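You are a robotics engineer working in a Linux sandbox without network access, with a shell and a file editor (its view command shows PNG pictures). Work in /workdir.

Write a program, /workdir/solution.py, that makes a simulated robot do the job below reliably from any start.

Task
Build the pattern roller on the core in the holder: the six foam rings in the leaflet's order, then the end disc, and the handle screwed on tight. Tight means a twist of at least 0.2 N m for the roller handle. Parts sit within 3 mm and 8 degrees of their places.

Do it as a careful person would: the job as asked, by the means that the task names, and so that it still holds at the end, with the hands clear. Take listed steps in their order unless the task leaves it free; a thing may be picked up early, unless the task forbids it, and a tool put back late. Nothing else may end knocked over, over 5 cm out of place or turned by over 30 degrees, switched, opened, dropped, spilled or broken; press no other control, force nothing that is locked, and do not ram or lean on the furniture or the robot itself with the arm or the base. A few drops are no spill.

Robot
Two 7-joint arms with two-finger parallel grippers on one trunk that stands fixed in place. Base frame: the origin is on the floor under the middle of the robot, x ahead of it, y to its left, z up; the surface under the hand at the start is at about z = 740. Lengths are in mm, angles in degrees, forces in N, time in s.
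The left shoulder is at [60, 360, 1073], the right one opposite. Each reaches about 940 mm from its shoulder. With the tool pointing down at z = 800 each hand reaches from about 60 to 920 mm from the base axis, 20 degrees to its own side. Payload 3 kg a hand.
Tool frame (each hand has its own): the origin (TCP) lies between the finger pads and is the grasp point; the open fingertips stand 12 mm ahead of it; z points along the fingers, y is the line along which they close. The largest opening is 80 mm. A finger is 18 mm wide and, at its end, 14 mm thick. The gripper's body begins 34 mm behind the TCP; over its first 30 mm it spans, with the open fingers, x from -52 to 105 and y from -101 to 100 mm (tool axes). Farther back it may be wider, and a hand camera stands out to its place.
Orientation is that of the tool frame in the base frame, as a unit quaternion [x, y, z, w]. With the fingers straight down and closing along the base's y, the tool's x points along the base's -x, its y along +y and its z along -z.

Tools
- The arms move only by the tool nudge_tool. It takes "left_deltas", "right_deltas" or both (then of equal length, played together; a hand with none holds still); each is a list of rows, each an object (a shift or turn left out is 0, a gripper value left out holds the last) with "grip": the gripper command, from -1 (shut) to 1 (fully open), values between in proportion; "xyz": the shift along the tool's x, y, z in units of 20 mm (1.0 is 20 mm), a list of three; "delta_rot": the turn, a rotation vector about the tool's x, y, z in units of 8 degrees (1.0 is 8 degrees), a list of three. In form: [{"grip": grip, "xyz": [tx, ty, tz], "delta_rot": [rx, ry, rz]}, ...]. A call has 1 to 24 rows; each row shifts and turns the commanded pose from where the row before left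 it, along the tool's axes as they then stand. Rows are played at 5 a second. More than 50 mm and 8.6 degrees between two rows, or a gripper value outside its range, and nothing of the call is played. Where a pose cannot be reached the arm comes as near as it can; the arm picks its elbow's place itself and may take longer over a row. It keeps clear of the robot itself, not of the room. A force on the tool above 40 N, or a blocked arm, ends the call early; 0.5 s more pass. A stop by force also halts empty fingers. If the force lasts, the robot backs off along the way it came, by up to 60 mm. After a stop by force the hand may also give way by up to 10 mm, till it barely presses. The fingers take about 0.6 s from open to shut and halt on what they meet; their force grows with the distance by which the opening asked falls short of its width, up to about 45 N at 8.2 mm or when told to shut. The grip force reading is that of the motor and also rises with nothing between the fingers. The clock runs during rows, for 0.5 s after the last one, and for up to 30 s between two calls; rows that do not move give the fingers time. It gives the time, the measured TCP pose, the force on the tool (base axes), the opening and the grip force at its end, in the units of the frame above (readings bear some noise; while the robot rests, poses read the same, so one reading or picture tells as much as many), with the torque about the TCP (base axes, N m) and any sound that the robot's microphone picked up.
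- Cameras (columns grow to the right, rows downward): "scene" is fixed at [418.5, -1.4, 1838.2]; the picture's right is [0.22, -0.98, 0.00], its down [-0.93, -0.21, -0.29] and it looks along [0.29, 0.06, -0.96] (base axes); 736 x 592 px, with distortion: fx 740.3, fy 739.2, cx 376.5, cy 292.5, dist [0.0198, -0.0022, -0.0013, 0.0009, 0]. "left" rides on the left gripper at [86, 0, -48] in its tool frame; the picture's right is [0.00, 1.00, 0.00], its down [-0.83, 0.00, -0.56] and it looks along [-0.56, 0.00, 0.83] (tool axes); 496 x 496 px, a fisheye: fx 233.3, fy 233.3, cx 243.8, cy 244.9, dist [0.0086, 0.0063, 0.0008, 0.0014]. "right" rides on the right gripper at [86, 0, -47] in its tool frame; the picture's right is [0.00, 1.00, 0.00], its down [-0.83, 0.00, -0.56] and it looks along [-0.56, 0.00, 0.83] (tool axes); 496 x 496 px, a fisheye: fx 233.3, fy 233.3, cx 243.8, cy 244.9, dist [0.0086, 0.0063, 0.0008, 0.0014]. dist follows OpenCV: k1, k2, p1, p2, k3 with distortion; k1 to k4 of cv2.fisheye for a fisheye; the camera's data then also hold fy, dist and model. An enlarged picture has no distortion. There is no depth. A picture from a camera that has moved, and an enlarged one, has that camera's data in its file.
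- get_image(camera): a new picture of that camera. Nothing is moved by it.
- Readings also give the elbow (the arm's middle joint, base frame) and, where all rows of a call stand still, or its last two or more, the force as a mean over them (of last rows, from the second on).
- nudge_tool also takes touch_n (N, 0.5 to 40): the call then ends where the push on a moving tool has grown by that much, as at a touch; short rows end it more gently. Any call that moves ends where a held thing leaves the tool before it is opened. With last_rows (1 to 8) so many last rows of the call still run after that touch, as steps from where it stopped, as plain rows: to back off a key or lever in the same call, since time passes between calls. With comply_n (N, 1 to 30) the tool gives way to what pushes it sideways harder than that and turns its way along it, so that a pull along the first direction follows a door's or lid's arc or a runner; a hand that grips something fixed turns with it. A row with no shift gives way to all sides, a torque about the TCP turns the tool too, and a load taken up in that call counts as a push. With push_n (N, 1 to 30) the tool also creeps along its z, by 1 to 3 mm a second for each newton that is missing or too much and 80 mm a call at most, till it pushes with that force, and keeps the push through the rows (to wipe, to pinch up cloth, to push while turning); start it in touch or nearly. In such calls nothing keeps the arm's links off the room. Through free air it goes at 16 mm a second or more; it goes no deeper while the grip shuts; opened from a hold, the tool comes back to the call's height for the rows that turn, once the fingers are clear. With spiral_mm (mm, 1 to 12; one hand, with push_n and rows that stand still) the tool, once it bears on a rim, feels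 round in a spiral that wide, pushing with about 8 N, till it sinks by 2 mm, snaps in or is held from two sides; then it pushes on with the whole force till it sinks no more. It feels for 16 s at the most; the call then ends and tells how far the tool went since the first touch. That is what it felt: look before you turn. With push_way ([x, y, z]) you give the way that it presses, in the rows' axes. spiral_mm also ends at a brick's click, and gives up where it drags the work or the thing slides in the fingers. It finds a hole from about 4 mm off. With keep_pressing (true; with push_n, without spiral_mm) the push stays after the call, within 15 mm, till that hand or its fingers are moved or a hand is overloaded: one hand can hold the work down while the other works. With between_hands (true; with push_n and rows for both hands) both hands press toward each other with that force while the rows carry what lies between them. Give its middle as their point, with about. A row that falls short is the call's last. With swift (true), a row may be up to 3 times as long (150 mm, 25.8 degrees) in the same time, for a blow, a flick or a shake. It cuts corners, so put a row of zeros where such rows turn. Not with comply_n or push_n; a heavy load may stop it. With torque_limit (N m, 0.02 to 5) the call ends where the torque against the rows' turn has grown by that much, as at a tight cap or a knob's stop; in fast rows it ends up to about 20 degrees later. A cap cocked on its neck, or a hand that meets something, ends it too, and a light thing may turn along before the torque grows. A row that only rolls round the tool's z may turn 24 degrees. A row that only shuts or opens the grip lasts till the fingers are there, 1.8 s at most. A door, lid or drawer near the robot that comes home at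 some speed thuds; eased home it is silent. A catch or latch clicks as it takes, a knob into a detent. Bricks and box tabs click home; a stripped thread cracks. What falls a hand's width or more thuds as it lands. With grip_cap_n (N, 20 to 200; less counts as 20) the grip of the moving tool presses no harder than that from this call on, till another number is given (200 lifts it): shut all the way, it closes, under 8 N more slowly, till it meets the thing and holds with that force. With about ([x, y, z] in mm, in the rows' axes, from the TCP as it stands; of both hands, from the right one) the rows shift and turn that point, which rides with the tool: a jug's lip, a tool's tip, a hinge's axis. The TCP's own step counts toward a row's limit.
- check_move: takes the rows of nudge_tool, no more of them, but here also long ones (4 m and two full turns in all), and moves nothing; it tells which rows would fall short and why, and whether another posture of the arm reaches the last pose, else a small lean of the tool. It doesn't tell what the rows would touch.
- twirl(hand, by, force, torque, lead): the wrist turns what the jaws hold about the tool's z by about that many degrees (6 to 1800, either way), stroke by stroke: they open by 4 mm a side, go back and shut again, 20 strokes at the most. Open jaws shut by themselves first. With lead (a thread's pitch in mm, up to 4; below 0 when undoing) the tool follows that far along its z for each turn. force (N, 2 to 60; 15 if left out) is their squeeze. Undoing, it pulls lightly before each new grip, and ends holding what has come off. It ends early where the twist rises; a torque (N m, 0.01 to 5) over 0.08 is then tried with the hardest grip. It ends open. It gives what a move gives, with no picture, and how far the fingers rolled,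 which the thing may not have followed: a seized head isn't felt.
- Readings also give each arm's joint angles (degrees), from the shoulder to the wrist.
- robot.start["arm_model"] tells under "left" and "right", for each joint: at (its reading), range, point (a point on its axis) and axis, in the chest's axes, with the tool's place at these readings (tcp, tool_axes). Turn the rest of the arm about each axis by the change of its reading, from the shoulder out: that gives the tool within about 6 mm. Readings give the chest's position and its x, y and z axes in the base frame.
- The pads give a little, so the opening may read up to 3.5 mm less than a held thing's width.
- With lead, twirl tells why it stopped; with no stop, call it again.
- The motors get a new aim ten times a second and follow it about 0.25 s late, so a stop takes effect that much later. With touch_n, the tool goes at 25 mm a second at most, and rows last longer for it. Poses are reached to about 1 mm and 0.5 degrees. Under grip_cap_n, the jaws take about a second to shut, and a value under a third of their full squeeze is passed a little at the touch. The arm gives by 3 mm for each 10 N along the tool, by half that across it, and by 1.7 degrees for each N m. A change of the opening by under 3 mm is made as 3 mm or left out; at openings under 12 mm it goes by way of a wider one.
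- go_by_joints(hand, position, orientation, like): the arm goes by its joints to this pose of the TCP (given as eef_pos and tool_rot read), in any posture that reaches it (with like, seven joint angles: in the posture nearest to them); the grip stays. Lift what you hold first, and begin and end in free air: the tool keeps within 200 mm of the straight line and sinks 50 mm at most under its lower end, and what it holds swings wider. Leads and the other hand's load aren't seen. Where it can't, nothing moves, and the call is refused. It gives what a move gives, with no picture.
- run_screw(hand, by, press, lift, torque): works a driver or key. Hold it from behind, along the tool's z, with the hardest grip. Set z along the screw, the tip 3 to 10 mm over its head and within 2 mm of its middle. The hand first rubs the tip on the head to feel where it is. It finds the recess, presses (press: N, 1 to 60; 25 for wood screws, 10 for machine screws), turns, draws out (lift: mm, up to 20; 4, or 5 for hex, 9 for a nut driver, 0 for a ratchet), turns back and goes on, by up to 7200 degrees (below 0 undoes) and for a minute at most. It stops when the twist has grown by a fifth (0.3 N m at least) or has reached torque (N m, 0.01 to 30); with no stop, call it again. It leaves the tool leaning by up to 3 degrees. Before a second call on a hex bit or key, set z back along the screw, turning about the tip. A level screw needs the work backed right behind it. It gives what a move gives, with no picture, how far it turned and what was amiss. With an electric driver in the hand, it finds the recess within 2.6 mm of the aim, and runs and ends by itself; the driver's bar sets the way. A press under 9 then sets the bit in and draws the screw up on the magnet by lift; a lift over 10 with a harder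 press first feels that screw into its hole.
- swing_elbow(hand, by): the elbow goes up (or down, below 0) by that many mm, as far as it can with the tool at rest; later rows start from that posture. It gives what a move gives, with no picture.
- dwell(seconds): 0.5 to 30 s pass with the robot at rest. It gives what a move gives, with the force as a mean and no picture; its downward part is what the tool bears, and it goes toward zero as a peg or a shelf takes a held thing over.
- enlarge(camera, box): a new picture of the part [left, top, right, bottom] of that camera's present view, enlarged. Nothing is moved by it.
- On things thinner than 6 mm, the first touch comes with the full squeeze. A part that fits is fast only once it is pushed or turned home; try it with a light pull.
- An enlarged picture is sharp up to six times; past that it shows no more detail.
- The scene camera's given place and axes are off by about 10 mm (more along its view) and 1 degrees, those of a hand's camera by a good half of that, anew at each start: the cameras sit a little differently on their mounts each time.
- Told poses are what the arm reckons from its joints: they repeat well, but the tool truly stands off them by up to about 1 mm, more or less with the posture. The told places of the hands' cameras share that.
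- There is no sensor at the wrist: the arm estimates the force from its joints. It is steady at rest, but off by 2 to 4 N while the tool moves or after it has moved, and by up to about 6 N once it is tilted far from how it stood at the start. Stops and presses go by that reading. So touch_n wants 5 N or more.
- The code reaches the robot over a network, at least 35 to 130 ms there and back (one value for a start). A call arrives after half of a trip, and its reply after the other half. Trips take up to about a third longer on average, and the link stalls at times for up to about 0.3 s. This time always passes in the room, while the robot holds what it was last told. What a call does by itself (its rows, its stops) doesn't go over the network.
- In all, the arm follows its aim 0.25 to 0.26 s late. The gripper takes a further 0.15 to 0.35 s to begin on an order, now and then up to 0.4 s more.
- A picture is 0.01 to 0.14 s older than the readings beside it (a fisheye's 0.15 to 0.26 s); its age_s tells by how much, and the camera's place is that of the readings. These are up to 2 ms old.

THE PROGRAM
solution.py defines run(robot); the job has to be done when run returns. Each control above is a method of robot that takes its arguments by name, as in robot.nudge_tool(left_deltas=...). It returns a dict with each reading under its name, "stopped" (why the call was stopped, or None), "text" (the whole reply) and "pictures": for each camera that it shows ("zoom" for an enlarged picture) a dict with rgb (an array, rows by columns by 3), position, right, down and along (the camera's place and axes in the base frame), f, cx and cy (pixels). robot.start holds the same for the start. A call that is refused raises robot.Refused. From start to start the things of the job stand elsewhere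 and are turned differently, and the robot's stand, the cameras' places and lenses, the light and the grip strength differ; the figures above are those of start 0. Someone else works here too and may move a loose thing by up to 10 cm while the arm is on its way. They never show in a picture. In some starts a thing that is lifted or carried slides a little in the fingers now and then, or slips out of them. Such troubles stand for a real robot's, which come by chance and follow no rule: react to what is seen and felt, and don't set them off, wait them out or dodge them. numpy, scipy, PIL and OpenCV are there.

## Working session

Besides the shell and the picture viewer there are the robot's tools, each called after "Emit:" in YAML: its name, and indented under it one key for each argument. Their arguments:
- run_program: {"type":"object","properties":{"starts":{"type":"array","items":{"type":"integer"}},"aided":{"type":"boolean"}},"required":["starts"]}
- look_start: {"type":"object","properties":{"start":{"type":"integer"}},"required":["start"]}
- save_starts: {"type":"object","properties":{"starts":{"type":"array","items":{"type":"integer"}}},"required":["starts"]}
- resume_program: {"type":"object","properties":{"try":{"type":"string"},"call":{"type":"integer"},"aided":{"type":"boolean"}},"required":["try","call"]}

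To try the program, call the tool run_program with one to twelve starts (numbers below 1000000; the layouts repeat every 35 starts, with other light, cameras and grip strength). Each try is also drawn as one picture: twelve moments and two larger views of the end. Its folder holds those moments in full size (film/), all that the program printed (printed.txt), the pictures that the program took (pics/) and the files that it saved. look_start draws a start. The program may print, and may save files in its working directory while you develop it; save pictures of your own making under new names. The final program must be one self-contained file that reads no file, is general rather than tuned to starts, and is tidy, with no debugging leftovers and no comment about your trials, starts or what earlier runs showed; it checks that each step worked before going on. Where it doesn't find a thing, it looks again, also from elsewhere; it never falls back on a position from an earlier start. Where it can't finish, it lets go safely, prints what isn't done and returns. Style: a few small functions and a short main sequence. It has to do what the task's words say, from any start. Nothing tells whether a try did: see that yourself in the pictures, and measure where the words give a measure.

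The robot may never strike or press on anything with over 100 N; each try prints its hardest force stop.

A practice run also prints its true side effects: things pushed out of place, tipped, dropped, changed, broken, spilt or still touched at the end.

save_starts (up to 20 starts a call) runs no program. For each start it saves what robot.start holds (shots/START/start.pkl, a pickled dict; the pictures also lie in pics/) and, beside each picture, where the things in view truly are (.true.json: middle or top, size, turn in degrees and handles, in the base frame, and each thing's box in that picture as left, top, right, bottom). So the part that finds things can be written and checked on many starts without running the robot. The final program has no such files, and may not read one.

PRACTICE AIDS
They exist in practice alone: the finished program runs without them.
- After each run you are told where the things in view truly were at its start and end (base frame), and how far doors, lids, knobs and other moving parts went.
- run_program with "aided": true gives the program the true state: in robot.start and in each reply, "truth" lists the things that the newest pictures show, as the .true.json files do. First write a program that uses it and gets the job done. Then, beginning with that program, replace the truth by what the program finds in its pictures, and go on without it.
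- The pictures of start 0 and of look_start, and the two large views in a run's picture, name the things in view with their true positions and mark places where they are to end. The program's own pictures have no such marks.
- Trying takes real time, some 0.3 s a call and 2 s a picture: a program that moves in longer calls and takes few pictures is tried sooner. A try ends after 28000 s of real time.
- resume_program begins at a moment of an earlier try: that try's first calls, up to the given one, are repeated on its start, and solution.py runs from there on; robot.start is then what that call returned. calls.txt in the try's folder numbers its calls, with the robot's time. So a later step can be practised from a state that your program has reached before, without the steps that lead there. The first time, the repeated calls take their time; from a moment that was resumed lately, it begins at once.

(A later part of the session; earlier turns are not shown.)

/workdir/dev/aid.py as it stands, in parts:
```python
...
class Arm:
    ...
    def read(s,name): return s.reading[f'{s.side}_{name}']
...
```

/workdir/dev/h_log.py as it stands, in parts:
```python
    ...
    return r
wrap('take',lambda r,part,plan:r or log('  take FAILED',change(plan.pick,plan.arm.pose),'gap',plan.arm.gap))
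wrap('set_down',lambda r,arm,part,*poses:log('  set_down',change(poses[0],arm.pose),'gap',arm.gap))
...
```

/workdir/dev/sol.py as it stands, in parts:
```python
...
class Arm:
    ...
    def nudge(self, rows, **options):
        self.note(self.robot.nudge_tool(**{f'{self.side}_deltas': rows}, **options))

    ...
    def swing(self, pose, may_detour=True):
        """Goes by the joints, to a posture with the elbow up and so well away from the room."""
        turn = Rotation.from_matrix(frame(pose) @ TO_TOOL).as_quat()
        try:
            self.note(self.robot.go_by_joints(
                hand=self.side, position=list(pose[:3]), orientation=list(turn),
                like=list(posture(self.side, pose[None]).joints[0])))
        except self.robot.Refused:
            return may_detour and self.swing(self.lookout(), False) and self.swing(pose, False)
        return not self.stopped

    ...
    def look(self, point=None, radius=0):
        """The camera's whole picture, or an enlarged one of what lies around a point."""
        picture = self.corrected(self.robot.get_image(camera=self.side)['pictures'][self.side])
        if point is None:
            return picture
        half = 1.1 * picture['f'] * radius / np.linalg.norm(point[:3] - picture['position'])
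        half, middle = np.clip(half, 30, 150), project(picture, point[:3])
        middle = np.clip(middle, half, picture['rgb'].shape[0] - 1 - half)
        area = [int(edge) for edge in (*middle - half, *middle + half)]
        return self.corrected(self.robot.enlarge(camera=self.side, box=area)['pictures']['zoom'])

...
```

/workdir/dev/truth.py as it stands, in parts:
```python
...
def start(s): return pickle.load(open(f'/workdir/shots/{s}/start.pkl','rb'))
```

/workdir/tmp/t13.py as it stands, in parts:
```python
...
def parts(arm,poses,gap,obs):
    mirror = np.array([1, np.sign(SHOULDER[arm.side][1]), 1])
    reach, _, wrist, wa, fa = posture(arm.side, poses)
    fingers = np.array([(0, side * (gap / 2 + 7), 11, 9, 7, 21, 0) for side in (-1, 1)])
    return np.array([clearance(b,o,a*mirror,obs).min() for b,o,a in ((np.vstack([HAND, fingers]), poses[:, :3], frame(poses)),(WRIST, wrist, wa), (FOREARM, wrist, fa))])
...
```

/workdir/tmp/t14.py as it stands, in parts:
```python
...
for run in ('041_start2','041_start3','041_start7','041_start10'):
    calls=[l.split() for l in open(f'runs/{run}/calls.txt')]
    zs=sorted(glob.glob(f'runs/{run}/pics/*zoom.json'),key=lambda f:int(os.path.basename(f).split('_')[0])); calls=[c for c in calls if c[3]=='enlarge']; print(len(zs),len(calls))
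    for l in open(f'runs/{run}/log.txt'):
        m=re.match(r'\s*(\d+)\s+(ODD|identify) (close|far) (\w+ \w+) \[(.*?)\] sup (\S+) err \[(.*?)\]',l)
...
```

Emit:
run_program:
  starts: [4346,605446,813563,650670,151960,523430,262779,945597,862816,183071,499916]
  aided: false

```text
start 4346: the program ran to its end; ended at 794 s after 384 calls; force stops 0; side effects: none; picture: runs/051_start4346/film.png
truly, at the start (base frame, mm): dotted foam ring middle [719.0, 63.0, 749.0], turned 163.0 degrees; barred foam ring middle [721.0, -24.0, 749.0], turned 24.0 degrees; starred foam ring middle [570.0, -101.0, 749.0], turned -79.0 degrees; chequered foam ring middle [593.0, 403.0, 749.0], turned -66.0 degrees; speckled foam ring middle [576.0, 157.0, 749.0], turned 153.0 degrees; diamond foam ring middle [716.0, -123.0, 749.0], turned -6.0 degrees; end disc middle [818.0, 90.0, 745.0], turned -98.0 degrees; roller handle middle [768.0, 244.0, 753.0], turned 140.0 degrees; roller core middle [710.0, 150.0, 852.0], turned -90.0 degrees
truly, at the end (base frame, mm): dotted foam ring middle [710.0, 150.0, 837.0], turned 87.0 degrees; barred foam ring middle [710.0, 150.0, 855.0], turned 87.0 degrees; starred foam ring middle [710.0, 150.0, 873.0], turned -93.0 degrees; chequered foam ring middle [710.0, 150.0, 891.0], turned -93.0 degrees; speckled foam ring middle [710.0, 150.0, 909.0], turned 177.0 degrees; diamond foam ring middle [710.0, 150.0, 927.0], turned 87.0 degrees; end disc middle [710.0, 150.0, 941.0], turned -93.0 degrees; roller handle middle [710.0, 150.0, 981.0], turned -32.0 degrees

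start 605446: the program ran to its end; ended at 827 s after 400 calls; force stops 0; side effects: none; picture: runs/051_start605446/film.png
truly, at the start (base frame, mm): dotted foam ring middle [890.0, -254.0, 749.0], turned -51.0 degrees; barred foam ring middle [704.0, -198.0, 749.0], turned 164.0 degrees; starred foam ring middle [493.0, -23.0, 749.0], turned 175.0 degrees; chequered foam ring middle [727.0, -51.0, 749.0], turned -92.0 degrees; speckled foam ring middle [678.0, 221.0, 749.0], turned -134.0 degrees; diamond foam ring middle [438.0, -285.0, 749.0], turned 169.0 degrees; end disc middle [564.0, -277.0, 745.0], turned 40.0 degrees; roller handle middle [576.0, 83.0, 753.0], turned 106.0 degrees; roller core middle [660.0, -100.0, 852.0], turned -90.0 degrees
truly, at the end (base frame, mm): dotted foam ring middle [660.0, -100.0, 837.0], turned -90.0 degrees; barred foam ring middle [660.0, -100.0, 855.0], turned 90.0 degrees; starred foam ring middle [660.0, -100.0, 873.0], turned -180.0 degrees; chequered foam ring middle [660.0, -100.0, 891.0], turned -90.0 degrees; speckled foam ring middle [660.0, -100.0, 909.0], turned -90.0 degrees; diamond foam ring middle [660.0, -100.0, 927.0], turned 180.0 degrees; end disc middle [660.0, -100.0, 941.0], turned -1.0 degrees; roller handle middle [660.0, -100.0, 981.0], turned -148.0 degrees

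start 813563: the program ran to its end; ended at 931 s after 441 calls; force stops 0; side effects: none; picture: runs/051_start813563/film.png
truly, at the start (base frame, mm): dotted foam ring middle [615.0, -285.0, 749.0], turned 90.0 degrees; barred foam ring middle [508.0, 118.0, 749.0], turned 38.0 degrees; starred foam ring middle [679.0, -196.0, 749.0], turned -121.0 degrees; chequered foam ring middle [584.0, 261.0, 749.0], turned 6.0 degrees; speckled foam ring middle [581.0, -101.0, 749.0], turned -33.0 degrees; diamond foam ring middle [731.0, -99.0, 749.0], turned 158.0 degrees; end disc middle [599.0, 43.0, 745.0], turned 63.0 degrees; roller handle middle [817.0, -69.0, 753.0], turned 38.0 degrees; roller core middle [660.0, -50.0, 852.0], turned -90.0 degrees; pattern roller leaflet middle [920.0, 223.0, 873.0], turned -80.0 degrees
truly, at the end (base frame, mm): dotted foam ring middle [660.0, -50.0, 837.0], turned 90.0 degrees; barred foam ring middle [660.0, -50.0, 855.0], turned 0.0 degrees; starred foam ring middle [660.0, -50.0, 873.0], turned -180.0 degrees; chequered foam ring middle [660.0, -51.0, 891.0], turned 0.0 degrees; speckled foam ring middle [660.0, -51.0, 909.0], turned -90.0 degrees; diamond foam ring middle [660.0, -50.0, 927.0], turned -1.0 degrees; end disc middle [660.0, -50.0, 941.0], turned 179.0 degrees; roller handle middle [660.0, -50.0, 981.0], turned -28.0 degrees

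start 650670: the program ran to its end; ended at 675 s after 335 calls; force stops 0; side effects: none; picture: runs/051_start650670/film.png
truly, at the start (base frame, mm): dotted foam ring middle [844.0, -182.0, 749.0], turned 68.0 degrees; barred foam ring middle [437.0, 97.0, 749.0], turned -145.0 degrees; starred foam ring middle [575.0, -42.0, 749.0], turned -140.0 degrees; chequered foam ring middle [725.0, 280.0, 749.0], turned -44.0 degrees; speckled foam ring middle [496.0, 223.0, 749.0], turned 74.0 degrees; diamond foam ring middle [697.0, -122.0, 749.0], turned -111.0 degrees; end disc middle [660.0, 187.0, 745.0], turned -25.0 degrees; roller handle middle [546.0, 74.0, 753.0], turned 74.0 degrees; roller core middle [660.0, 0.0, 852.0], turned -90.0 degrees
truly, at the end (base frame, mm): dotted foam ring middle [660.0, 0.0, 837.0], turned -3.0 degrees; barred foam ring middle [660.0, 0.0, 855.0], turned 177.0 degrees; starred foam ring middle [660.0, 0.0, 873.0], turned 177.0 degrees; chequered foam ring middle [660.0, 0.0, 891.0], turned -93.0 degrees; speckled foam ring middle [660.0, 0.0, 909.0], turned 87.0 degrees; diamond foam ring middle [660.0, 0.0, 927.0], turned -93.0 degrees; end disc middle [660.0, 0.0, 941.0], turned -3.0 degrees; roller handle middle [660.0, 0.0, 981.0], turned -86.0 degrees

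start 151960: the program ran to its end; ended at 953 s after 459 calls; force stops 0; side effects: none; picture: runs/051_start151960/film.png
truly, at the start (base frame, mm): dotted foam ring middle [673.0, -96.0, 749.0], turned 163.0 degrees; barred foam ring middle [725.0, 548.0, 749.0], turned -26.0 degrees; starred foam ring middle [545.0, 102.0, 749.0], turned 6.0 degrees; chequered foam ring middle [623.0, 482.0, 749.0], turned 108.0 degrees; speckled foam ring middle [732.0, 328.0, 749.0], turned -173.0 degrees; diamond foam ring middle [895.0, 145.0, 749.0], turned -30.0 degrees; end disc middle [602.0, 194.0, 745.0], turned -30.0 degrees; roller handle middle [509.0, 360.0, 753.0], turned 54.0 degrees; roller core middle [710.0, 150.0, 852.0], turned -90.0 degrees
truly, at the end (base frame, mm): dotted foam ring middle [710.0, 150.0, 837.0], turned 180.0 degrees; barred foam ring middle [710.0, 150.0, 855.0], turned -90.0 degrees; starred foam ring middle [710.0, 150.0, 873.0], turned 0.0 degrees; chequered foam ring middle [710.0, 150.0, 891.0], turned 90.0 degrees; speckled foam ring middle [710.0, 150.0, 909.0], turned 180.0 degrees; diamond foam ring middle [710.0, 150.0, 927.0], turned -91.0 degrees; end disc middle [710.0, 150.0, 941.0], turned -1.0 degrees; roller handle middle [710.0, 150.0, 981.0], turned -27.0 degrees

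start 523430: the program ran to its end; ended at 814 s after 405 calls; force stops 0; side effects: none; picture: runs/051_start523430/film.png
truly, at the start (base frame, mm): dotted foam ring middle [694.0, -15.0, 749.0], turned 84.0 degrees; barred foam ring middle [747.0, 139.0, 749.0], turned 173.0 degrees; starred foam ring middle [600.0, -18.0, 749.0], turned -90.0 degrees; chequered foam ring middle [569.0, 154.0, 749.0], turned -131.0 degrees; speckled foam ring middle [533.0, 252.0, 749.0], turned -88.0 degrees; diamond foam ring middle [629.0, -125.0, 749.0], turned -151.0 degrees; end disc middle [771.0, -112.0, 745.0], turned 111.0 degrees; roller handle middle [830.0, 178.0, 753.0], turned -69.0 degrees; roller core middle [660.0, 100.0, 852.0], turned -90.0 degrees; pattern roller leaflet middle [894.0, 468.0, 873.0], turned -90.0 degrees
truly, at the end (base frame, mm): dotted foam ring middle [660.0, 100.0, 837.0], turned 87.0 degrees; barred foam ring middle [660.0, 100.0, 855.0], turned -93.0 degrees; starred foam ring middle [660.0, 100.0, 873.0], turned -93.0 degrees; chequered foam ring middle [660.0, 100.0, 891.0], turned -93.0 degrees; speckled foam ring middle [660.0, 100.0, 909.0], turned -93.0 degrees; diamond foam ring middle [660.0, 100.0, 927.0], turned 177.0 degrees; end disc middle [660.0, 100.0, 941.0], turned 87.0 degrees; roller handle middle [660.0, 100.0, 981.0], turned 60.0 degrees

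start 262779: the program ran to its end; ended at 746 s after 366 calls; force stops 0; side effects: none; picture: runs/051_start262779/film.png
truly, at the start (base frame, mm): dotted foam ring middle [837.0, -174.0, 749.0], turned -105.0 degrees; barred foam ring middle [679.0, -43.0, 749.0], turned 105.0 degrees; starred foam ring middle [677.0, 141.0, 749.0], turned 81.0 degrees; chequered foam ring middle [753.0, 329.0, 749.0], turned -43.0 degrees; speckled foam ring middle [792.0, 184.0, 749.0], turned 93.0 degrees; diamond foam ring middle [538.0, 122.0, 749.0], turned 28.0 degrees; end disc middle [484.0, -44.0, 745.0], turned 138.0 degrees; roller handle middle [430.0, 242.0, 753.0], turned -177.0 degrees; roller core middle [660.0, 50.0, 852.0], turned -90.0 degrees
truly, at the end (base frame, mm): dotted foam ring middle [660.0, 50.0, 837.0], turned 179.0 degrees; barred foam ring middle [660.0, 50.0, 855.0], turned -1.0 degrees; starred foam ring middle [660.0, 50.0, 873.0], turned 179.0 degrees; chequered foam ring middle [660.0, 50.0, 891.0], turned -91.0 degrees; speckled foam ring middle [660.0, 50.0, 909.0], turned 89.0 degrees; diamond foam ring middle [660.0, 50.0, 927.0], turned -1.0 degrees; end disc middle [660.0, 50.0, 941.0], turned 178.0 degrees; roller handle middle [660.0, 50.0, 981.0], turned 4.0 degrees

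start 945597: the program ran to its end; ended at 896 s after 449 calls; force stops 0; side effects: none; picture: runs/051_start945597/film.png
truly, at the start (base frame, mm): dotted foam ring middle [631.0, -75.0, 749.0], turned -167.0 degrees; barred foam ring middle [795.0, -4.0, 749.0], turned 28.0 degrees; starred foam ring middle [768.0, 172.0, 749.0], turned -76.0 degrees; chequered foam ring middle [562.0, 38.0, 749.0], turned -78.0 degrees; speckled foam ring middle [568.0, 333.0, 749.0], turned -87.0 degrees; diamond foam ring middle [756.0, -278.0, 749.0], turned -78.0 degrees; end disc middle [629.0, 193.0, 745.0], turned 1.0 degrees; roller handle middle [781.0, 261.0, 753.0], turned -149.0 degrees; roller core middle [660.0, 50.0, 852.0], turned -90.0 degrees
truly, at the end (base frame, mm): dotted foam ring middle [660.0, 50.0, 837.0], turned 177.0 degrees; barred foam ring middle [660.0, 50.0, 855.0], turned -93.0 degrees; starred foam ring middle [660.0, 50.0, 873.0], turned -93.0 degrees; chequered foam ring middle [660.0, 50.0, 891.0], turned -93.0 degrees; speckled foam ring middle [660.0, 50.0, 909.0], turned -93.0 degrees; diamond foam ring middle [660.0, 50.0, 927.0], turned -94.0 degrees; end disc middle [660.0, 50.0, 941.0], turned -3.0 degrees; roller handle middle [660.0, 50.0, 981.0], turned -27.0 degrees

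start 862816: the program ran to its end; ended at 699 s after 339 calls; force stops 0; side effects: none; picture: runs/051_start862816/film.png
truly, at the start (base frame, mm): dotted foam ring middle [706.0, -36.0, 749.0], turned 111.0 degrees; barred foam ring middle [829.0, 259.0, 749.0], turned 15.0 degrees; starred foam ring middle [585.0, 9.0, 749.0], turned -96.0 degrees; chequered foam ring middle [656.0, 285.0, 749.0], turned -162.0 degrees; speckled foam ring middle [844.0, -52.0, 749.0], turned -109.0 degrees; diamond foam ring middle [748.0, -138.0, 749.0], turned 165.0 degrees; end disc middle [471.0, -73.0, 745.0], turned 156.0 degrees; roller handle middle [617.0, 145.0, 753.0], turned 44.0 degrees; roller core middle [710.0, 50.0, 852.0], turned -90.0 degrees
truly, at the end (base frame, mm): dotted foam ring middle [710.0, 50.0, 837.0], turned -2.0 degrees; barred foam ring middle [710.0, 50.0, 855.0], turned -2.0 degrees; starred foam ring middle [710.0, 50.0, 873.0], turned -92.0 degrees; chequered foam ring middle [710.0, 50.0, 891.0], turned 177.0 degrees; speckled foam ring middle [710.0, 50.0, 909.0], turned -93.0 degrees; diamond foam ring middle [710.0, 50.0, 927.0], turned 177.0 degrees; end disc middle [710.0, 50.0, 941.0], turned 87.0 degrees; roller handle middle [710.0, 50.0, 981.0], turned -28.0 degrees

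start 183071: the program ran to its end; ended at 1052 s after 512 calls; force stops 0; side effects: none; picture: runs/051_start183071/film.png
truly, at the start (base frame, mm): dotted foam ring middle [664.0, -17.0, 749.0], turned 11.0 degrees; barred foam ring middle [762.0, 324.0, 749.0], turned 65.0 degrees; starred foam ring middle [543.0, 178.0, 749.0], turned -88.0 degrees; chequered foam ring middle [517.0, 383.0, 749.0], turned -176.0 degrees; speckled foam ring middle [739.0, 131.0, 749.0], turned -117.0 degrees; diamond foam ring middle [751.0, 16.0, 749.0], turned -134.0 degrees; end disc middle [791.0, -149.0, 745.0], turned 57.0 degrees; roller handle middle [667.0, 273.0, 753.0], turned 11.0 degrees; roller core middle [660.0, 150.0, 852.0], turned -90.0 degrees; pattern roller leaflet middle [946.0, 364.0, 873.0], turned -87.0 degrees
truly, at the end (base frame, mm): dotted foam ring middle [660.0, 150.0, 837.0], turned 0.0 degrees; barred foam ring middle [660.0, 150.0, 855.0], turned 90.0 degrees; starred foam ring middle [660.0, 150.0, 873.0], turned -90.0 degrees; chequered foam ring middle [660.0, 150.0, 891.0], turned 180.0 degrees; speckled foam ring middle [660.0, 150.0, 909.0], turned 0.0 degrees; diamond foam ring middle [660.0, 150.0, 927.0], turned -91.0 degrees; end disc middle [660.0, 150.0, 941.0], turned 89.0 degrees; roller handle middle [660.0, 150.0, 981.0], turned -28.0 degrees

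start 499916: the program ran to its end; ended at 725 s after 355 calls; force stops 0; side effects: none; picture: runs/051_start499916/film.png
truly, at the start (base frame, mm): dotted foam ring middle [522.0, -283.0, 749.0], turned 14.0 degrees; barred foam ring middle [814.0, -18.0, 749.0], turned -63.0 degrees; starred foam ring middle [678.0, -253.0, 749.0], turned -73.0 degrees; chequered foam ring middle [575.0, 138.0, 749.0], turned -13.0 degrees; speckled foam ring middle [719.0, 247.0, 749.0], turned 108.0 degrees; diamond foam ring middle [765.0, -179.0, 749.0], turned 99.0 degrees; end disc middle [619.0, -30.0, 745.0], turned 126.0 degrees; roller handle middle [521.0, -16.0, 753.0], turned 3.0 degrees; roller core middle [710.0, -50.0, 852.0], turned -90.0 degrees
truly, at the end (base frame, mm): dotted foam ring middle [710.0, -50.0, 837.0], turned 0.0 degrees; barred foam ring middle [710.0, -50.0, 855.0], turned -90.0 degrees; starred foam ring middle [710.0, -50.0, 873.0], turned -90.0 degrees; chequered foam ring middle [710.0, -50.0, 891.0], turned 0.0 degrees; speckled foam ring middle [710.0, -50.0, 909.0], turned 90.0 degrees; diamond foam ring middle [710.0, -50.0, 927.0], turned 90.0 degrees; end disc middle [710.0, -50.0, 941.0], turned 90.0 degrees; roller handle middle [710.0, -50.0, 981.0], turned -64.0 degrees
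```

```bash
cd /workdir; cat > dev/rounds.py <<'E'
"""rounds.py RUN...: what happened in each round, told from the pattern of calls"""
import sys,re,os,collections
L={'nudge_tool':'n','go_by_joints':'G','get_image':'i','enlarge':'e','twirl':'T'}
total=collections.Counter()
for run in sys.argv[1:]:
    rows=[l.split() for l in open(run+'/calls.txt')]
    s=''.join(L[r[3]] for r in rows); t=[float(r[1]) for r in rows]; d=[t[0]]+[b-a for a,b in zip(t,t[1:])]
    starts=[m.start() for m in re.finditer('iieiie',s)]
    out=[]
    for a,b in zip(starts,starts[1:]):
        seg=s[a:b]; k=seg.rindex('e')+1
        tail=[(c,d[a+k+j]) for j,c in enumerate(seg[k:]) if c!='i']
        if re.search('ieni(ie)*$',seg[:k]): tail=tail[1:]
        p=''.join(c for c,_ in tail); parts=[len(x) for x in p.split('G')]
        if parts[0]<=1: kind='look'
        elif len(parts)==2:
            kind={4:'BLOCKED',5:'MISSED' if tail[2][1]<2.05 else 'drag',6:'SLIP'}.get(parts[0],'?'+p)
        else:
            mid=next((n for n in parts[1:-1] if n),0)
            kind={2:'SLIP(swing)',3:'SLIP(down)',4:'move'}.get(mid,'put') if parts[0]==4 else '?'+p
            if kind=='put' and len([n for n in parts[1:-1] if n])>1: kind='PUTBACK'
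        out.append(kind if kind in('put','move','drag','look') else '%s@%d'%(kind,t[a+k]))
        total[kind]+=1
    log=run+'/log.txt'; ref=''
    if os.path.exists(log):
        txt=open(log).read(); ref='  || log: left %d, take failed %d, drags %d'%(txt.count('left the tool'),txt.count('take FAILED'),txt.count('dragged'))
    c=collections.Counter(o for o in out if '@' not in o)
    print(run.split('/')[-1],' '.join('%s%d'%x for x in sorted(c.items())),' '.join(o for o in out if '@' in o),ref)
print(total)
E
python3 dev/rounds.py runs/045_* runs/046_* runs/048_*; echo; python3 dev/rounds.py runs/049_* runs/050_* runs/051_*; cat runs/05[01]_*/printed.txt | head
```

```text
045_start106 look1 move1 put8    || log: left 0, take failed 0, drags 0
045_start107 move1 put8    || log: left 0, take failed 0, drags 0
045_start108 move2 put8    || log: left 0, take failed 0, drags 0
045_start109 drag1 move1 put8 SLIP(down)@147   || log: left 1, take failed 0, drags 1
045_start112 move2 put8    || log: left 0, take failed 0, drags 0
045_start113 drag1 move2 put8    || log: left 0, take failed 0, drags 1
045_start114 move1 put8    || log: left 0, take failed 0, drags 0
045_start115 move2 put8 ?nnnnnGnnnGnn@438   || log: left 1, take failed 0, drags 0
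045_start118 move1 put8    || log: left 0, take failed 0, drags 0
045_start119 move1 put8    || log: left 0, take failed 0, drags 0
045_start130 drag2 move2 put8    || log: left 0, take failed 0, drags 2
045_start134 drag1 move2 put8 MISSED@184 SLIP@218   || log: left 1, take failed 1, drags 1
046_start122 move3 put8 PUTBACK@632 PUTBACK@691 PUTBACK@748 PUTBACK@805 PUTBACK@861 PUTBACK@918 PUTBACK@976 PUTBACK@1033 PUTBACK@1091 PUTBACK@1147 PUTBACK@1204 PUTBACK@1262 PUTBACK@1318   || log: left 0, take failed 0, drags 0
046_start123 move3 put8 SLIP@402 SLIP@437 SLIP@601   || log: left 3, take failed 0, drags 0
046_start124 move2 put8    || log: left 0, take failed 0, drags 0
046_start125 move1 put8    || log: left 0, take failed 0, drags 0
046_start126 drag1 move3 put8    || log: left 0, take failed 0, drags 1
046_start128 move2 put8 MISSED@73   || log: left 0, take failed 1, drags 0
046_start129 move3 put8    || log: left 0, take failed 0, drags 0
046_start132 move1 put8    || log: left 0, take failed 0, drags 0
046_start133 move2 put8    || log: left 0, take failed 0, drags 0
046_start135 move2 put8 MISSED@184 SLIP@433 SLIP@524   || log: left 2, take failed 1, drags 0
046_start136 move3 put8    || log: left 0, take failed 0, drags 0
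046_start137 look3 move2 put8 ?nnnnnGnnnnGnn@370 ?nnnnnGnnnnGnn@486   || log: left 0, take failed 0, drags 0
048_start138 move2 put8    || log: left 0, take failed 0, drags 0
048_start139 move4 put8 SLIP@590   || log: left 1, take failed 0, drags 0
048_start140 drag2 move1 put8    || log: left 0, take failed 0, drags 2
048_start145 drag1 move3 put8    || log: left 0, take failed 0, drags 1
048_start151 move2 put8 MISSED@131   || log: left 0, take failed 0, drags 1
048_start152 drag1 move3 put8 MISSED@72   || log: left 0, take failed 1, drags 1
048_start157 move2 put8    || log: left 0, take failed 0, drags 0
048_start158 move2 put8    || log: left 0, take failed 0, drags 0
048_start162 drag1 move1 put8 MISSED@74   || log: left 0, take failed 1, drags 1
048_start163 look1 move1 put8    || log: left 0, take failed 0, drags 0
048_start172 move2 put8 SLIP(swing)@298   || log: left 1, take failed 0, drags 0
048_start200 drag1 look2 put8 BLOCKED@425   || log: left 0, take failed 0, drags 3
Counter({'put': 288, 'move': 68, 'PUTBACK': 13, 'drag': 12, 'look': 7, 'SLIP': 7, 'MISSED': 6, '?nnnnnGnnnnGnn': 2, 'SLIP(down)': 1, '?nnnnnGnnnGnn': 1, 'SLIP(swing)': 1, 'BLOCKED': 1})

049_start261468 move2 put8  
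049_start372204 move1 put8  
049_start432976 drag2 look2 move2 put7 PUTBACK@383 MISSED@436 
049_start457249 move1 put8 SLIP@327 
049_start487303 look1 move1 put8  
049_start504187 drag1 look1 move2 put8  
049_start504910 drag2 move1 put8  
049_start616885 move2 put8  
049_start792404 move1 put8  
049_start807124 move2 put8 SLIP@370 
049_start898887 move2 put8  
049_start950899 move2 put8  
050_start12245 move2 put8  
050_start189118 move3 put8 PUTBACK@426 
050_start197128 drag1 move2 put8 MISSED@181 
050_start243078 move2 put8  
050_start362566 move1 put8  
050_start479585 drag1 move2 put8  
050_start678437 look2 move3 put8 SLIP@182 
050_start706727 move2 put8  
050_start864284 drag1 move2 put8  
050_start949683 look1 move1 put8  
050_start95887 drag1 move1 put8 MISSED@449 
050_start973412 move1 put8  
051_start151960 drag2 move3 put8  
051_start183071 look1 move3 put7 PUTBACK@283 
051_start262779 move2 put8  
051_start4346 drag1 move2 put8  
051_start499916 move1 put8 MISSED@131 
051_start523430 drag1 move2 put8  
051_start605446 drag1 move2 put8 SLIP@499 
051_start650670 move1 put8  
051_start813563 look1 move2 put8  
051_start862816 move1 put8  
051_start945597 move1 put8 PUTBACK@498 
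Counter({'put': 278, 'move': 61, 'drag': 14, 'look': 9, 'PUTBACK': 4, 'MISSED': 4, 'SLIP': 4})
```

```bash
cd /workdir; cat > dev/seq.py <<'E'
import sys
L={'nudge_tool':'n','go_by_joints':'G','get_image':'i','enlarge':'e','twirl':'T'}
run,a,b=sys.argv[1],float(sys.argv[2]),float(sys.argv[3])
rows=[l.split() for l in open('/workdir/runs/'+run+'/calls.txt')]; t=0; out=[]
for r in rows:
    if a<=float(r[1])<=b: out.append(L[r[3]]+('%.1f '%(float(r[1])-t) if r[3] in('nudge_tool','go_by_joints') else '')+('[%s] '%r[0] if r[3]=='enlarge' else ''))
    t=float(r[1])
print(run,''.join(out),'\n')
E
python3 dev/seq.py 049_start432976 380 420; python3 dev/seq.py 050_start189118 424 560;  python3 dev/seq.py 051_start183071 280 350; python3 dev/seq.py 051_start945597 495 600; python3 dev/seq.py 050_start197128 178 200; python3 dev/seq.py 050_start95887 446 470; python3 dev/seq.py 051_start499916 128 150;  python3 dev/seq.py 050_start678437 180 460
```

```text
049_start432976 n11.4 ie[221] n1.4 n3.4 n1.7 n2.6 G1.5 n1.2 G1.3 n11.5 n1.4 n2.2 G2.6 n1.2 n1.2 iie[237] iie[240] ie[242] ie[244] n2.0  

050_start189118 n11.3 ie[237] n1.3 n3.4 n1.8 n2.6 G1.5 n1.1 G1.4 n11.4 n1.4 n2.1 G2.5 n1.1 n1.2 iie[253] iie[256] ie[258] ie[260] n1.9 G3.1 n11.4 ie[265] n1.2 n3.4 n1.9 n2.5 G1.6 n4.4 n1.2 n4.6 n4.1 n1.0 n1.8 G3.7 n1.1 n1.0 iie[282] iie[285] ie[287] ie[289] n1.8 G2.6 n11.3 ie[294] n1.0 n3.4 n1.8 n2.6 G3.0 n4.5 n1.2 n4.5 n3.9 n1.2 n1.7 G3.7 n1.2  

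051_start183071 n11.4 ie[176] n1.1 n3.3 n1.7 n2.6 G6.2 n4.4 n1.1 n4.6 n2.2 n1.2 n2.1 n1.4 n2.2 n1.1 n2.2 n1.2 n2.0 n1.2 n2.2 n1.2 n1.9 n1.1 n2.6 n1.1 n2.1 n1.2 n2.0 n1.3 n2.6 n1.1 n2.2 n1.2  

051_start945597 n9.6 ie[284] n1.2 n3.4 n1.7 n2.4 G1.8 n1.3 n1.2 n3.3 n1.2 n2.3 n1.2 n2.4 n1.2 n2.3 n1.2 n2.3 n1.2 n2.6 n1.2 n2.3 n1.2 n2.4 n1.2 n2.3 n1.1 n2.3 n1.2 n2.3 n1.2 n2.3 n1.1 n2.3 n1.2 n2.5 n1.2 n2.3 n1.2 n2.2 n1.2 n2.4 n1.2 n2.3 n1.2 n2.3 n1.1 n2.4 n1.2 n2.3 n1.3 n2.2 n1.2 n2.2 n1.2 n2.3 n1.2 n2.4 n1.2  

050_start197128 n10.5 ie[114] n0.9 n3.7 n1.8 n0.8 n2.3 G3.1 n1.1 iie[124] iie[127] ie[129] ie[131]  

050_start95887 n1.7 iie[277] n1.7 n1.0 n3.5 n1.6 n1.4 n2.5 G3.3 n1.2 n1.0 iie[289] iie[292] ie[294] ie[296] ie[298] n2.0  

051_start499916 n11.0 ie[85] n0.9 n3.7 n1.8 n0.7 n2.4 G3.7 n1.1 iie[95] iie[98] ie[100] ie[102] n1.9  

050_start678437 n11.4 ie[114] n1.5 n3.4 n1.7 n2.5 n1.7 n1.2 G3.0 n1.2 n1.0 iie[126] iie[129] ie[131] n2.1 G2.9 n11.3 ie[136] n1.3 n3.4 n1.7 n2.6 G1.9 n4.4 n1.2 n4.6 n4.2 n1.2 n1.8 G3.7 n1.2 n1.2 iie[153] iie[156] ie[158] ie[160] n2.0 G2.3 n11.4 ie[165] n1.7 iie[169] n1.7 n2.2 G1.9 n12.1 ie[175] n1.2 n3.5 n1.7 n2.6 G2.2 n4.4 n1.2 n4.7 n4.2 n1.4 n1.8 G3.2 n1.2 n1.2 iie[192] iie[195] ie[197] n2.0 G3.3 n11.5 ie[202] n1.3 n3.4 n1.7 n2.6 G2.3 n4.6 n1.2 n4.6 n4.3 n1.1 n1.9 G3.3 n1.2 n1.2 iie[219] iie[222] ie[224] n2.0 G4.6 n11.3 ie[229] n2.3 G4.7 n11.3 ie[234] n2.3 G4.6 n11.3 n1.3 n3.4 n1.7 n2.6 n1.4 G0.9 n11.5 n3.2 n1.3  
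```

View /workdir/runs/050_start678437/film.png

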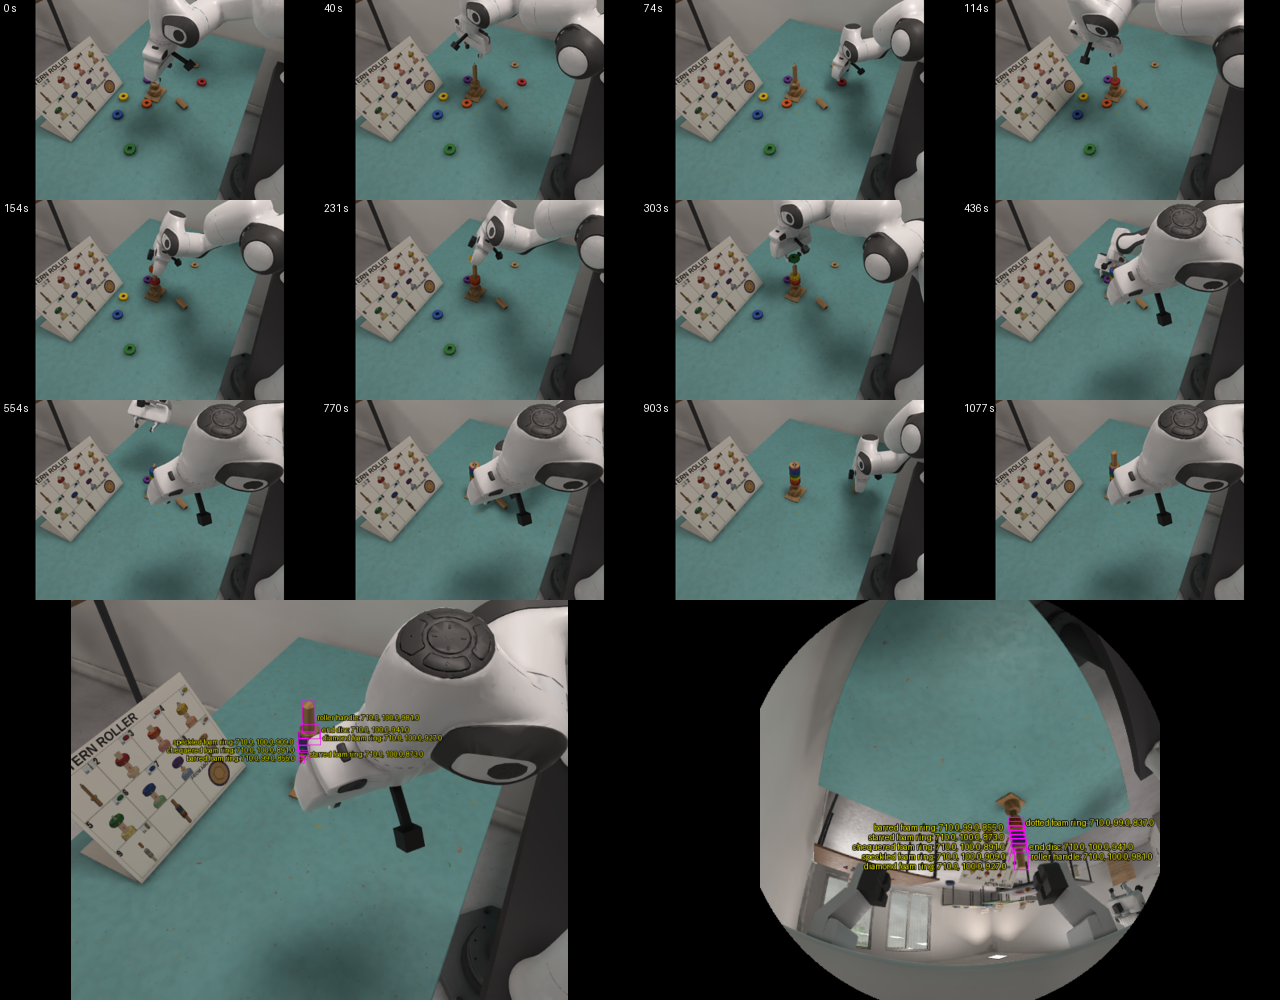

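```bash
cd /workdir; python3 dev/seq.py 049_start432976 225 435; python3 dev/seq.py 051_start183071 345 520; python3 dev/seq.py 051_start945597 595 700; ls runs/049_start432976/pics | grep png | awk -F_ '$1>=170 && $1<=245' | tr '\n' ' '; echo;  ls runs/051_start183071/pics | grep png | awk -F_ '$1>=165 && $1<=300' | tr '\n' ' '; echo; ls runs/051_start945597/pics | grep png | awk -F_ '$1>=275 && $1<=400' | tr '\n' ' '
```

```text
049_start432976 n1.3 n3.4 n1.7 n2.6 G3.4 n11.3 n3.3 n1.7 n2.6 G2.2 n1.2 n1.2 iie[153] iie[156] ie[158] ie[160] n2.0 G3.0 n11.4 ie[165] n1.3 n3.4 n1.8 n2.6 G2.4 n4.5 n1.2 n4.6 n4.3 n1.2 n1.8 G3.5 n1.2 n1.2 iie[182] iie[185] ie[187] n2.0 G2.9 n11.4 ie[192] n1.1 n3.4 n1.8 n2.6 G1.8 n4.5 n1.2 n4.6 n4.2 n1.2 n1.9 G2.6 n1.2 n1.0 iie[209] iie[212] ie[214] ie[216] n2.0 G2.7 n11.4 ie[221] n1.4 n3.4 n1.7 n2.6 G1.5 n1.2 G1.3 n11.5 n1.4 n2.2 G2.6 n1.2 n1.2 iie[237] iie[240] ie[242] ie[244] n2.0 G2.4 n11.4 ie[249] n1.5 iie[253]  

051_start183071 n2.2 n1.2 n2.1 n1.4 n2.0 n1.3 n2.2 n1.2 n2.1 n1.1 n2.3 n1.2 n1.8 n1.2 n2.2 n1.2 n2.4 n1.4 n2.2 n1.3 n2.3 n1.1 n2.0 n1.3 n2.0 n1.2 n2.1 n1.3 n2.6 n1.4 n2.0 n1.2 n2.0 n1.8 n2.5 n1.3 n1.9 n1.1 n2.4 n1.2 n2.2 n1.2 n1.7 n1.3 n2.6 n1.8 n1.9 n1.7 n2.6 n1.8 n2.0 n1.8 n2.2 n1.2 n2.2 n1.8 n1.8 n1.2 n2.3 n1.5 n2.0 n1.1 n2.6 n1.3 n1.9 n1.2 n1.9 n1.6 G6.1 n11.3 n3.4 n1.0 n2.5 G3.6 n1.2 n1.1 iie[285] iie[288] ie[290] ie[292] n2.0 G3.7 n11.3 ie[297] n2.3 G5.1  

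051_start945597 n1.2 n2.4 n1.2 n2.3 n1.2 n2.5 n1.2 n2.2 n1.2 n2.5 n1.2 n2.2 n1.2 n2.3 n1.3 n2.2 n1.2 n2.3 n1.2 n2.4 n1.2 n2.3 n1.2 n2.3 n1.2 n2.4 n1.2 n2.3 n1.2 n2.4 n1.2 n2.4 n1.2 n2.3 n1.2 n2.5 n1.2 n2.3 n1.2 n2.1 n1.2 n2.3 n1.2 n2.3 n1.4 G1.7 n9.6 n3.4 n1.2 n2.4 G2.9 n1.2 n1.6 iie[394] iie[397] ie[399] ie[401]  

180_left.png 181_left.png 182_zoom.png 183_right.png 184_right.png 185_zoom.png 186_left.png 187_zoom.png 188_right.png 189_zoom.png 194_left.png 195_zoom.png 212_left.png 213_left.png 214_zoom.png 215_right.png 216_right.png 217_zoom.png 218_left.png 219_zoom.png 224_left.png 225_zoom.png 242_left.png 243_left.png 244_zoom.png 245_right.png 
165_left.png 166_zoom.png 167_right.png 168_zoom.png 173_left.png 174_zoom.png 191_left.png 192_left.png 193_zoom.png 194_right.png 195_right.png 196_zoom.png 197_left.png 198_zoom.png 199_right.png 200_zoom.png 205_left.png 206_zoom.png 
282_left.png 283_left.png 284_zoom.png 285_right.png 286_right.png 287_zoom.png 288_left.png 289_zoom.png 294_left.png 295_zoom.png 309_left.png 310_left.png 311_zoom.png 312_right.png 313_right.png 314_zoom.png 315_left.png 316_zoom.png 317_right.png 318_zoom.png 323_left.png 324_zoom.png 
```

View /workdir/runs/051_start945597/film.png

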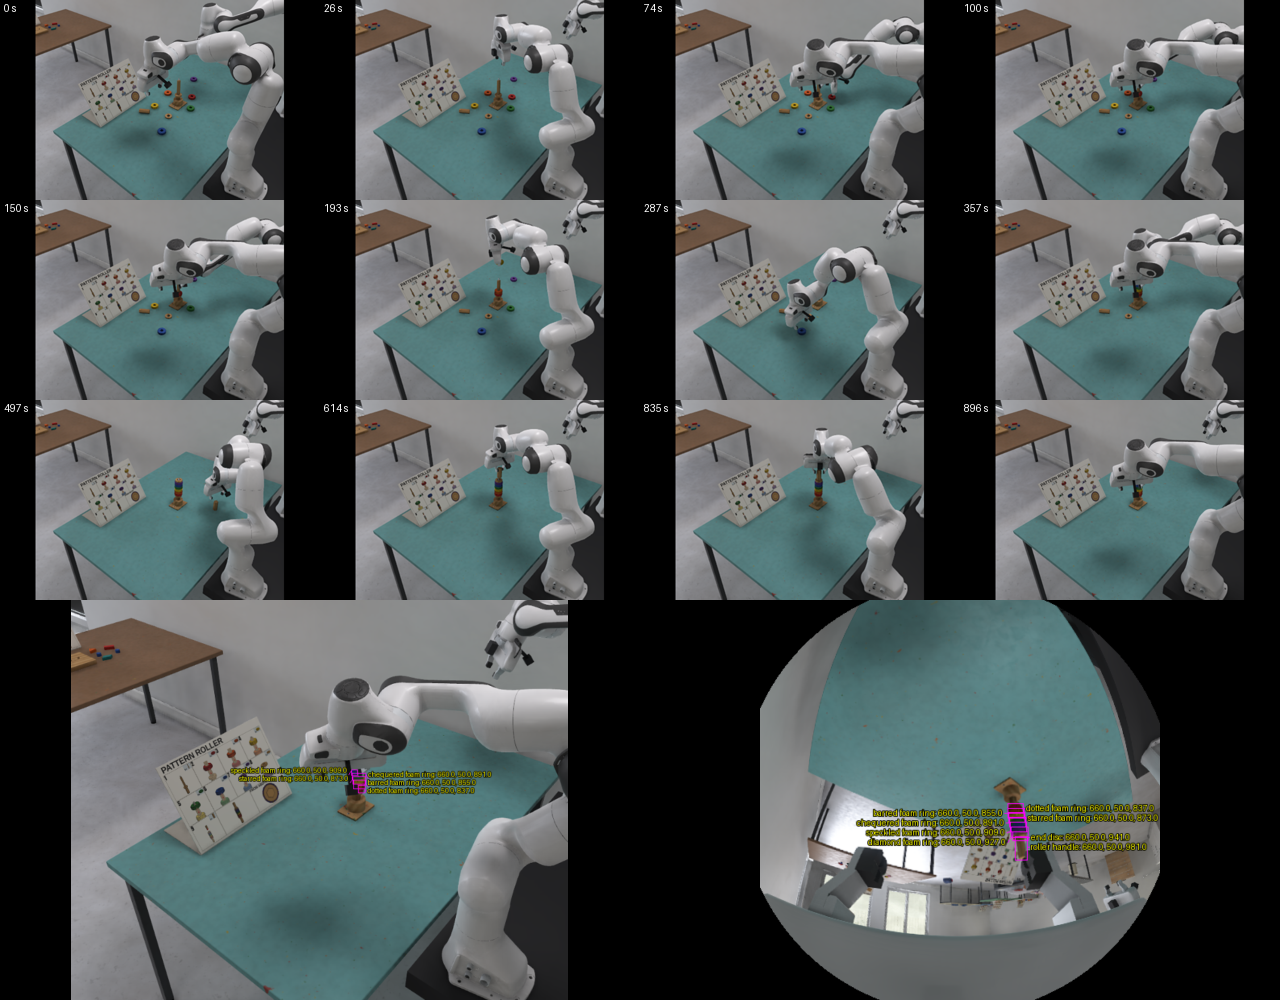

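View /workdir/runs/051_start183071/film.png

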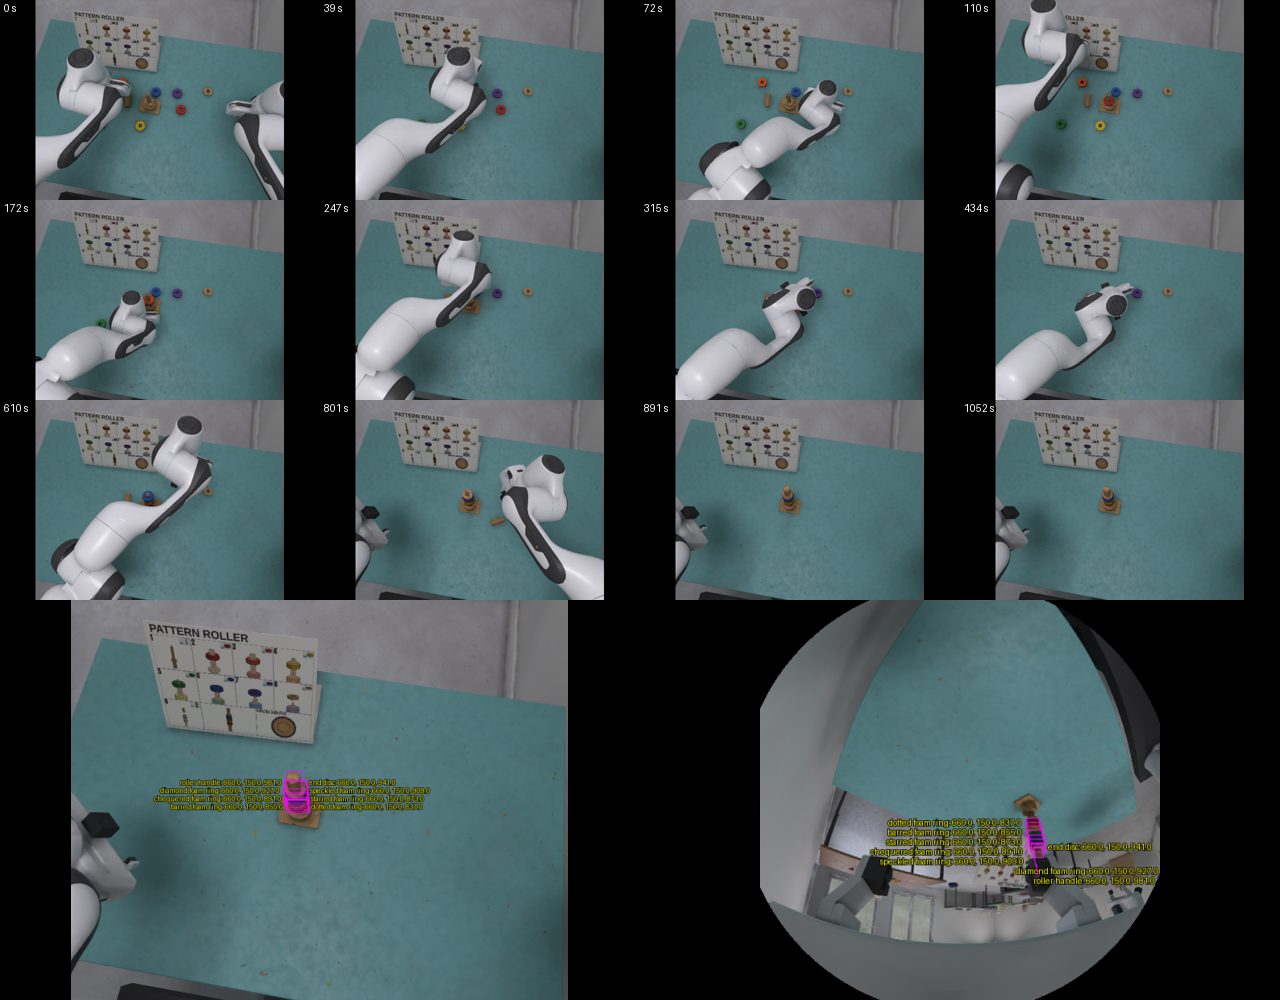

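```bash
cd /workdir; md5sum solution.py runs/049_start*/solution.py runs/05[01]_start*/solution.py | cut -d' ' -f1 | sort | uniq -c; grep -n "open(\|truth\|pickle\|print(" solution.py; ls -d runs/049_start* runs/05[01]_start* | sed 's/.*start//' | awk '{print $1%35}' | sort -nu | wc -l
```

```text
     36 11b0f0e73b34613ff70e48d5b78d4a73
935:    print(f'Stopped: {trouble}. Not done: {", ".join([*steps, "tightening the handle"])}.')
35
```

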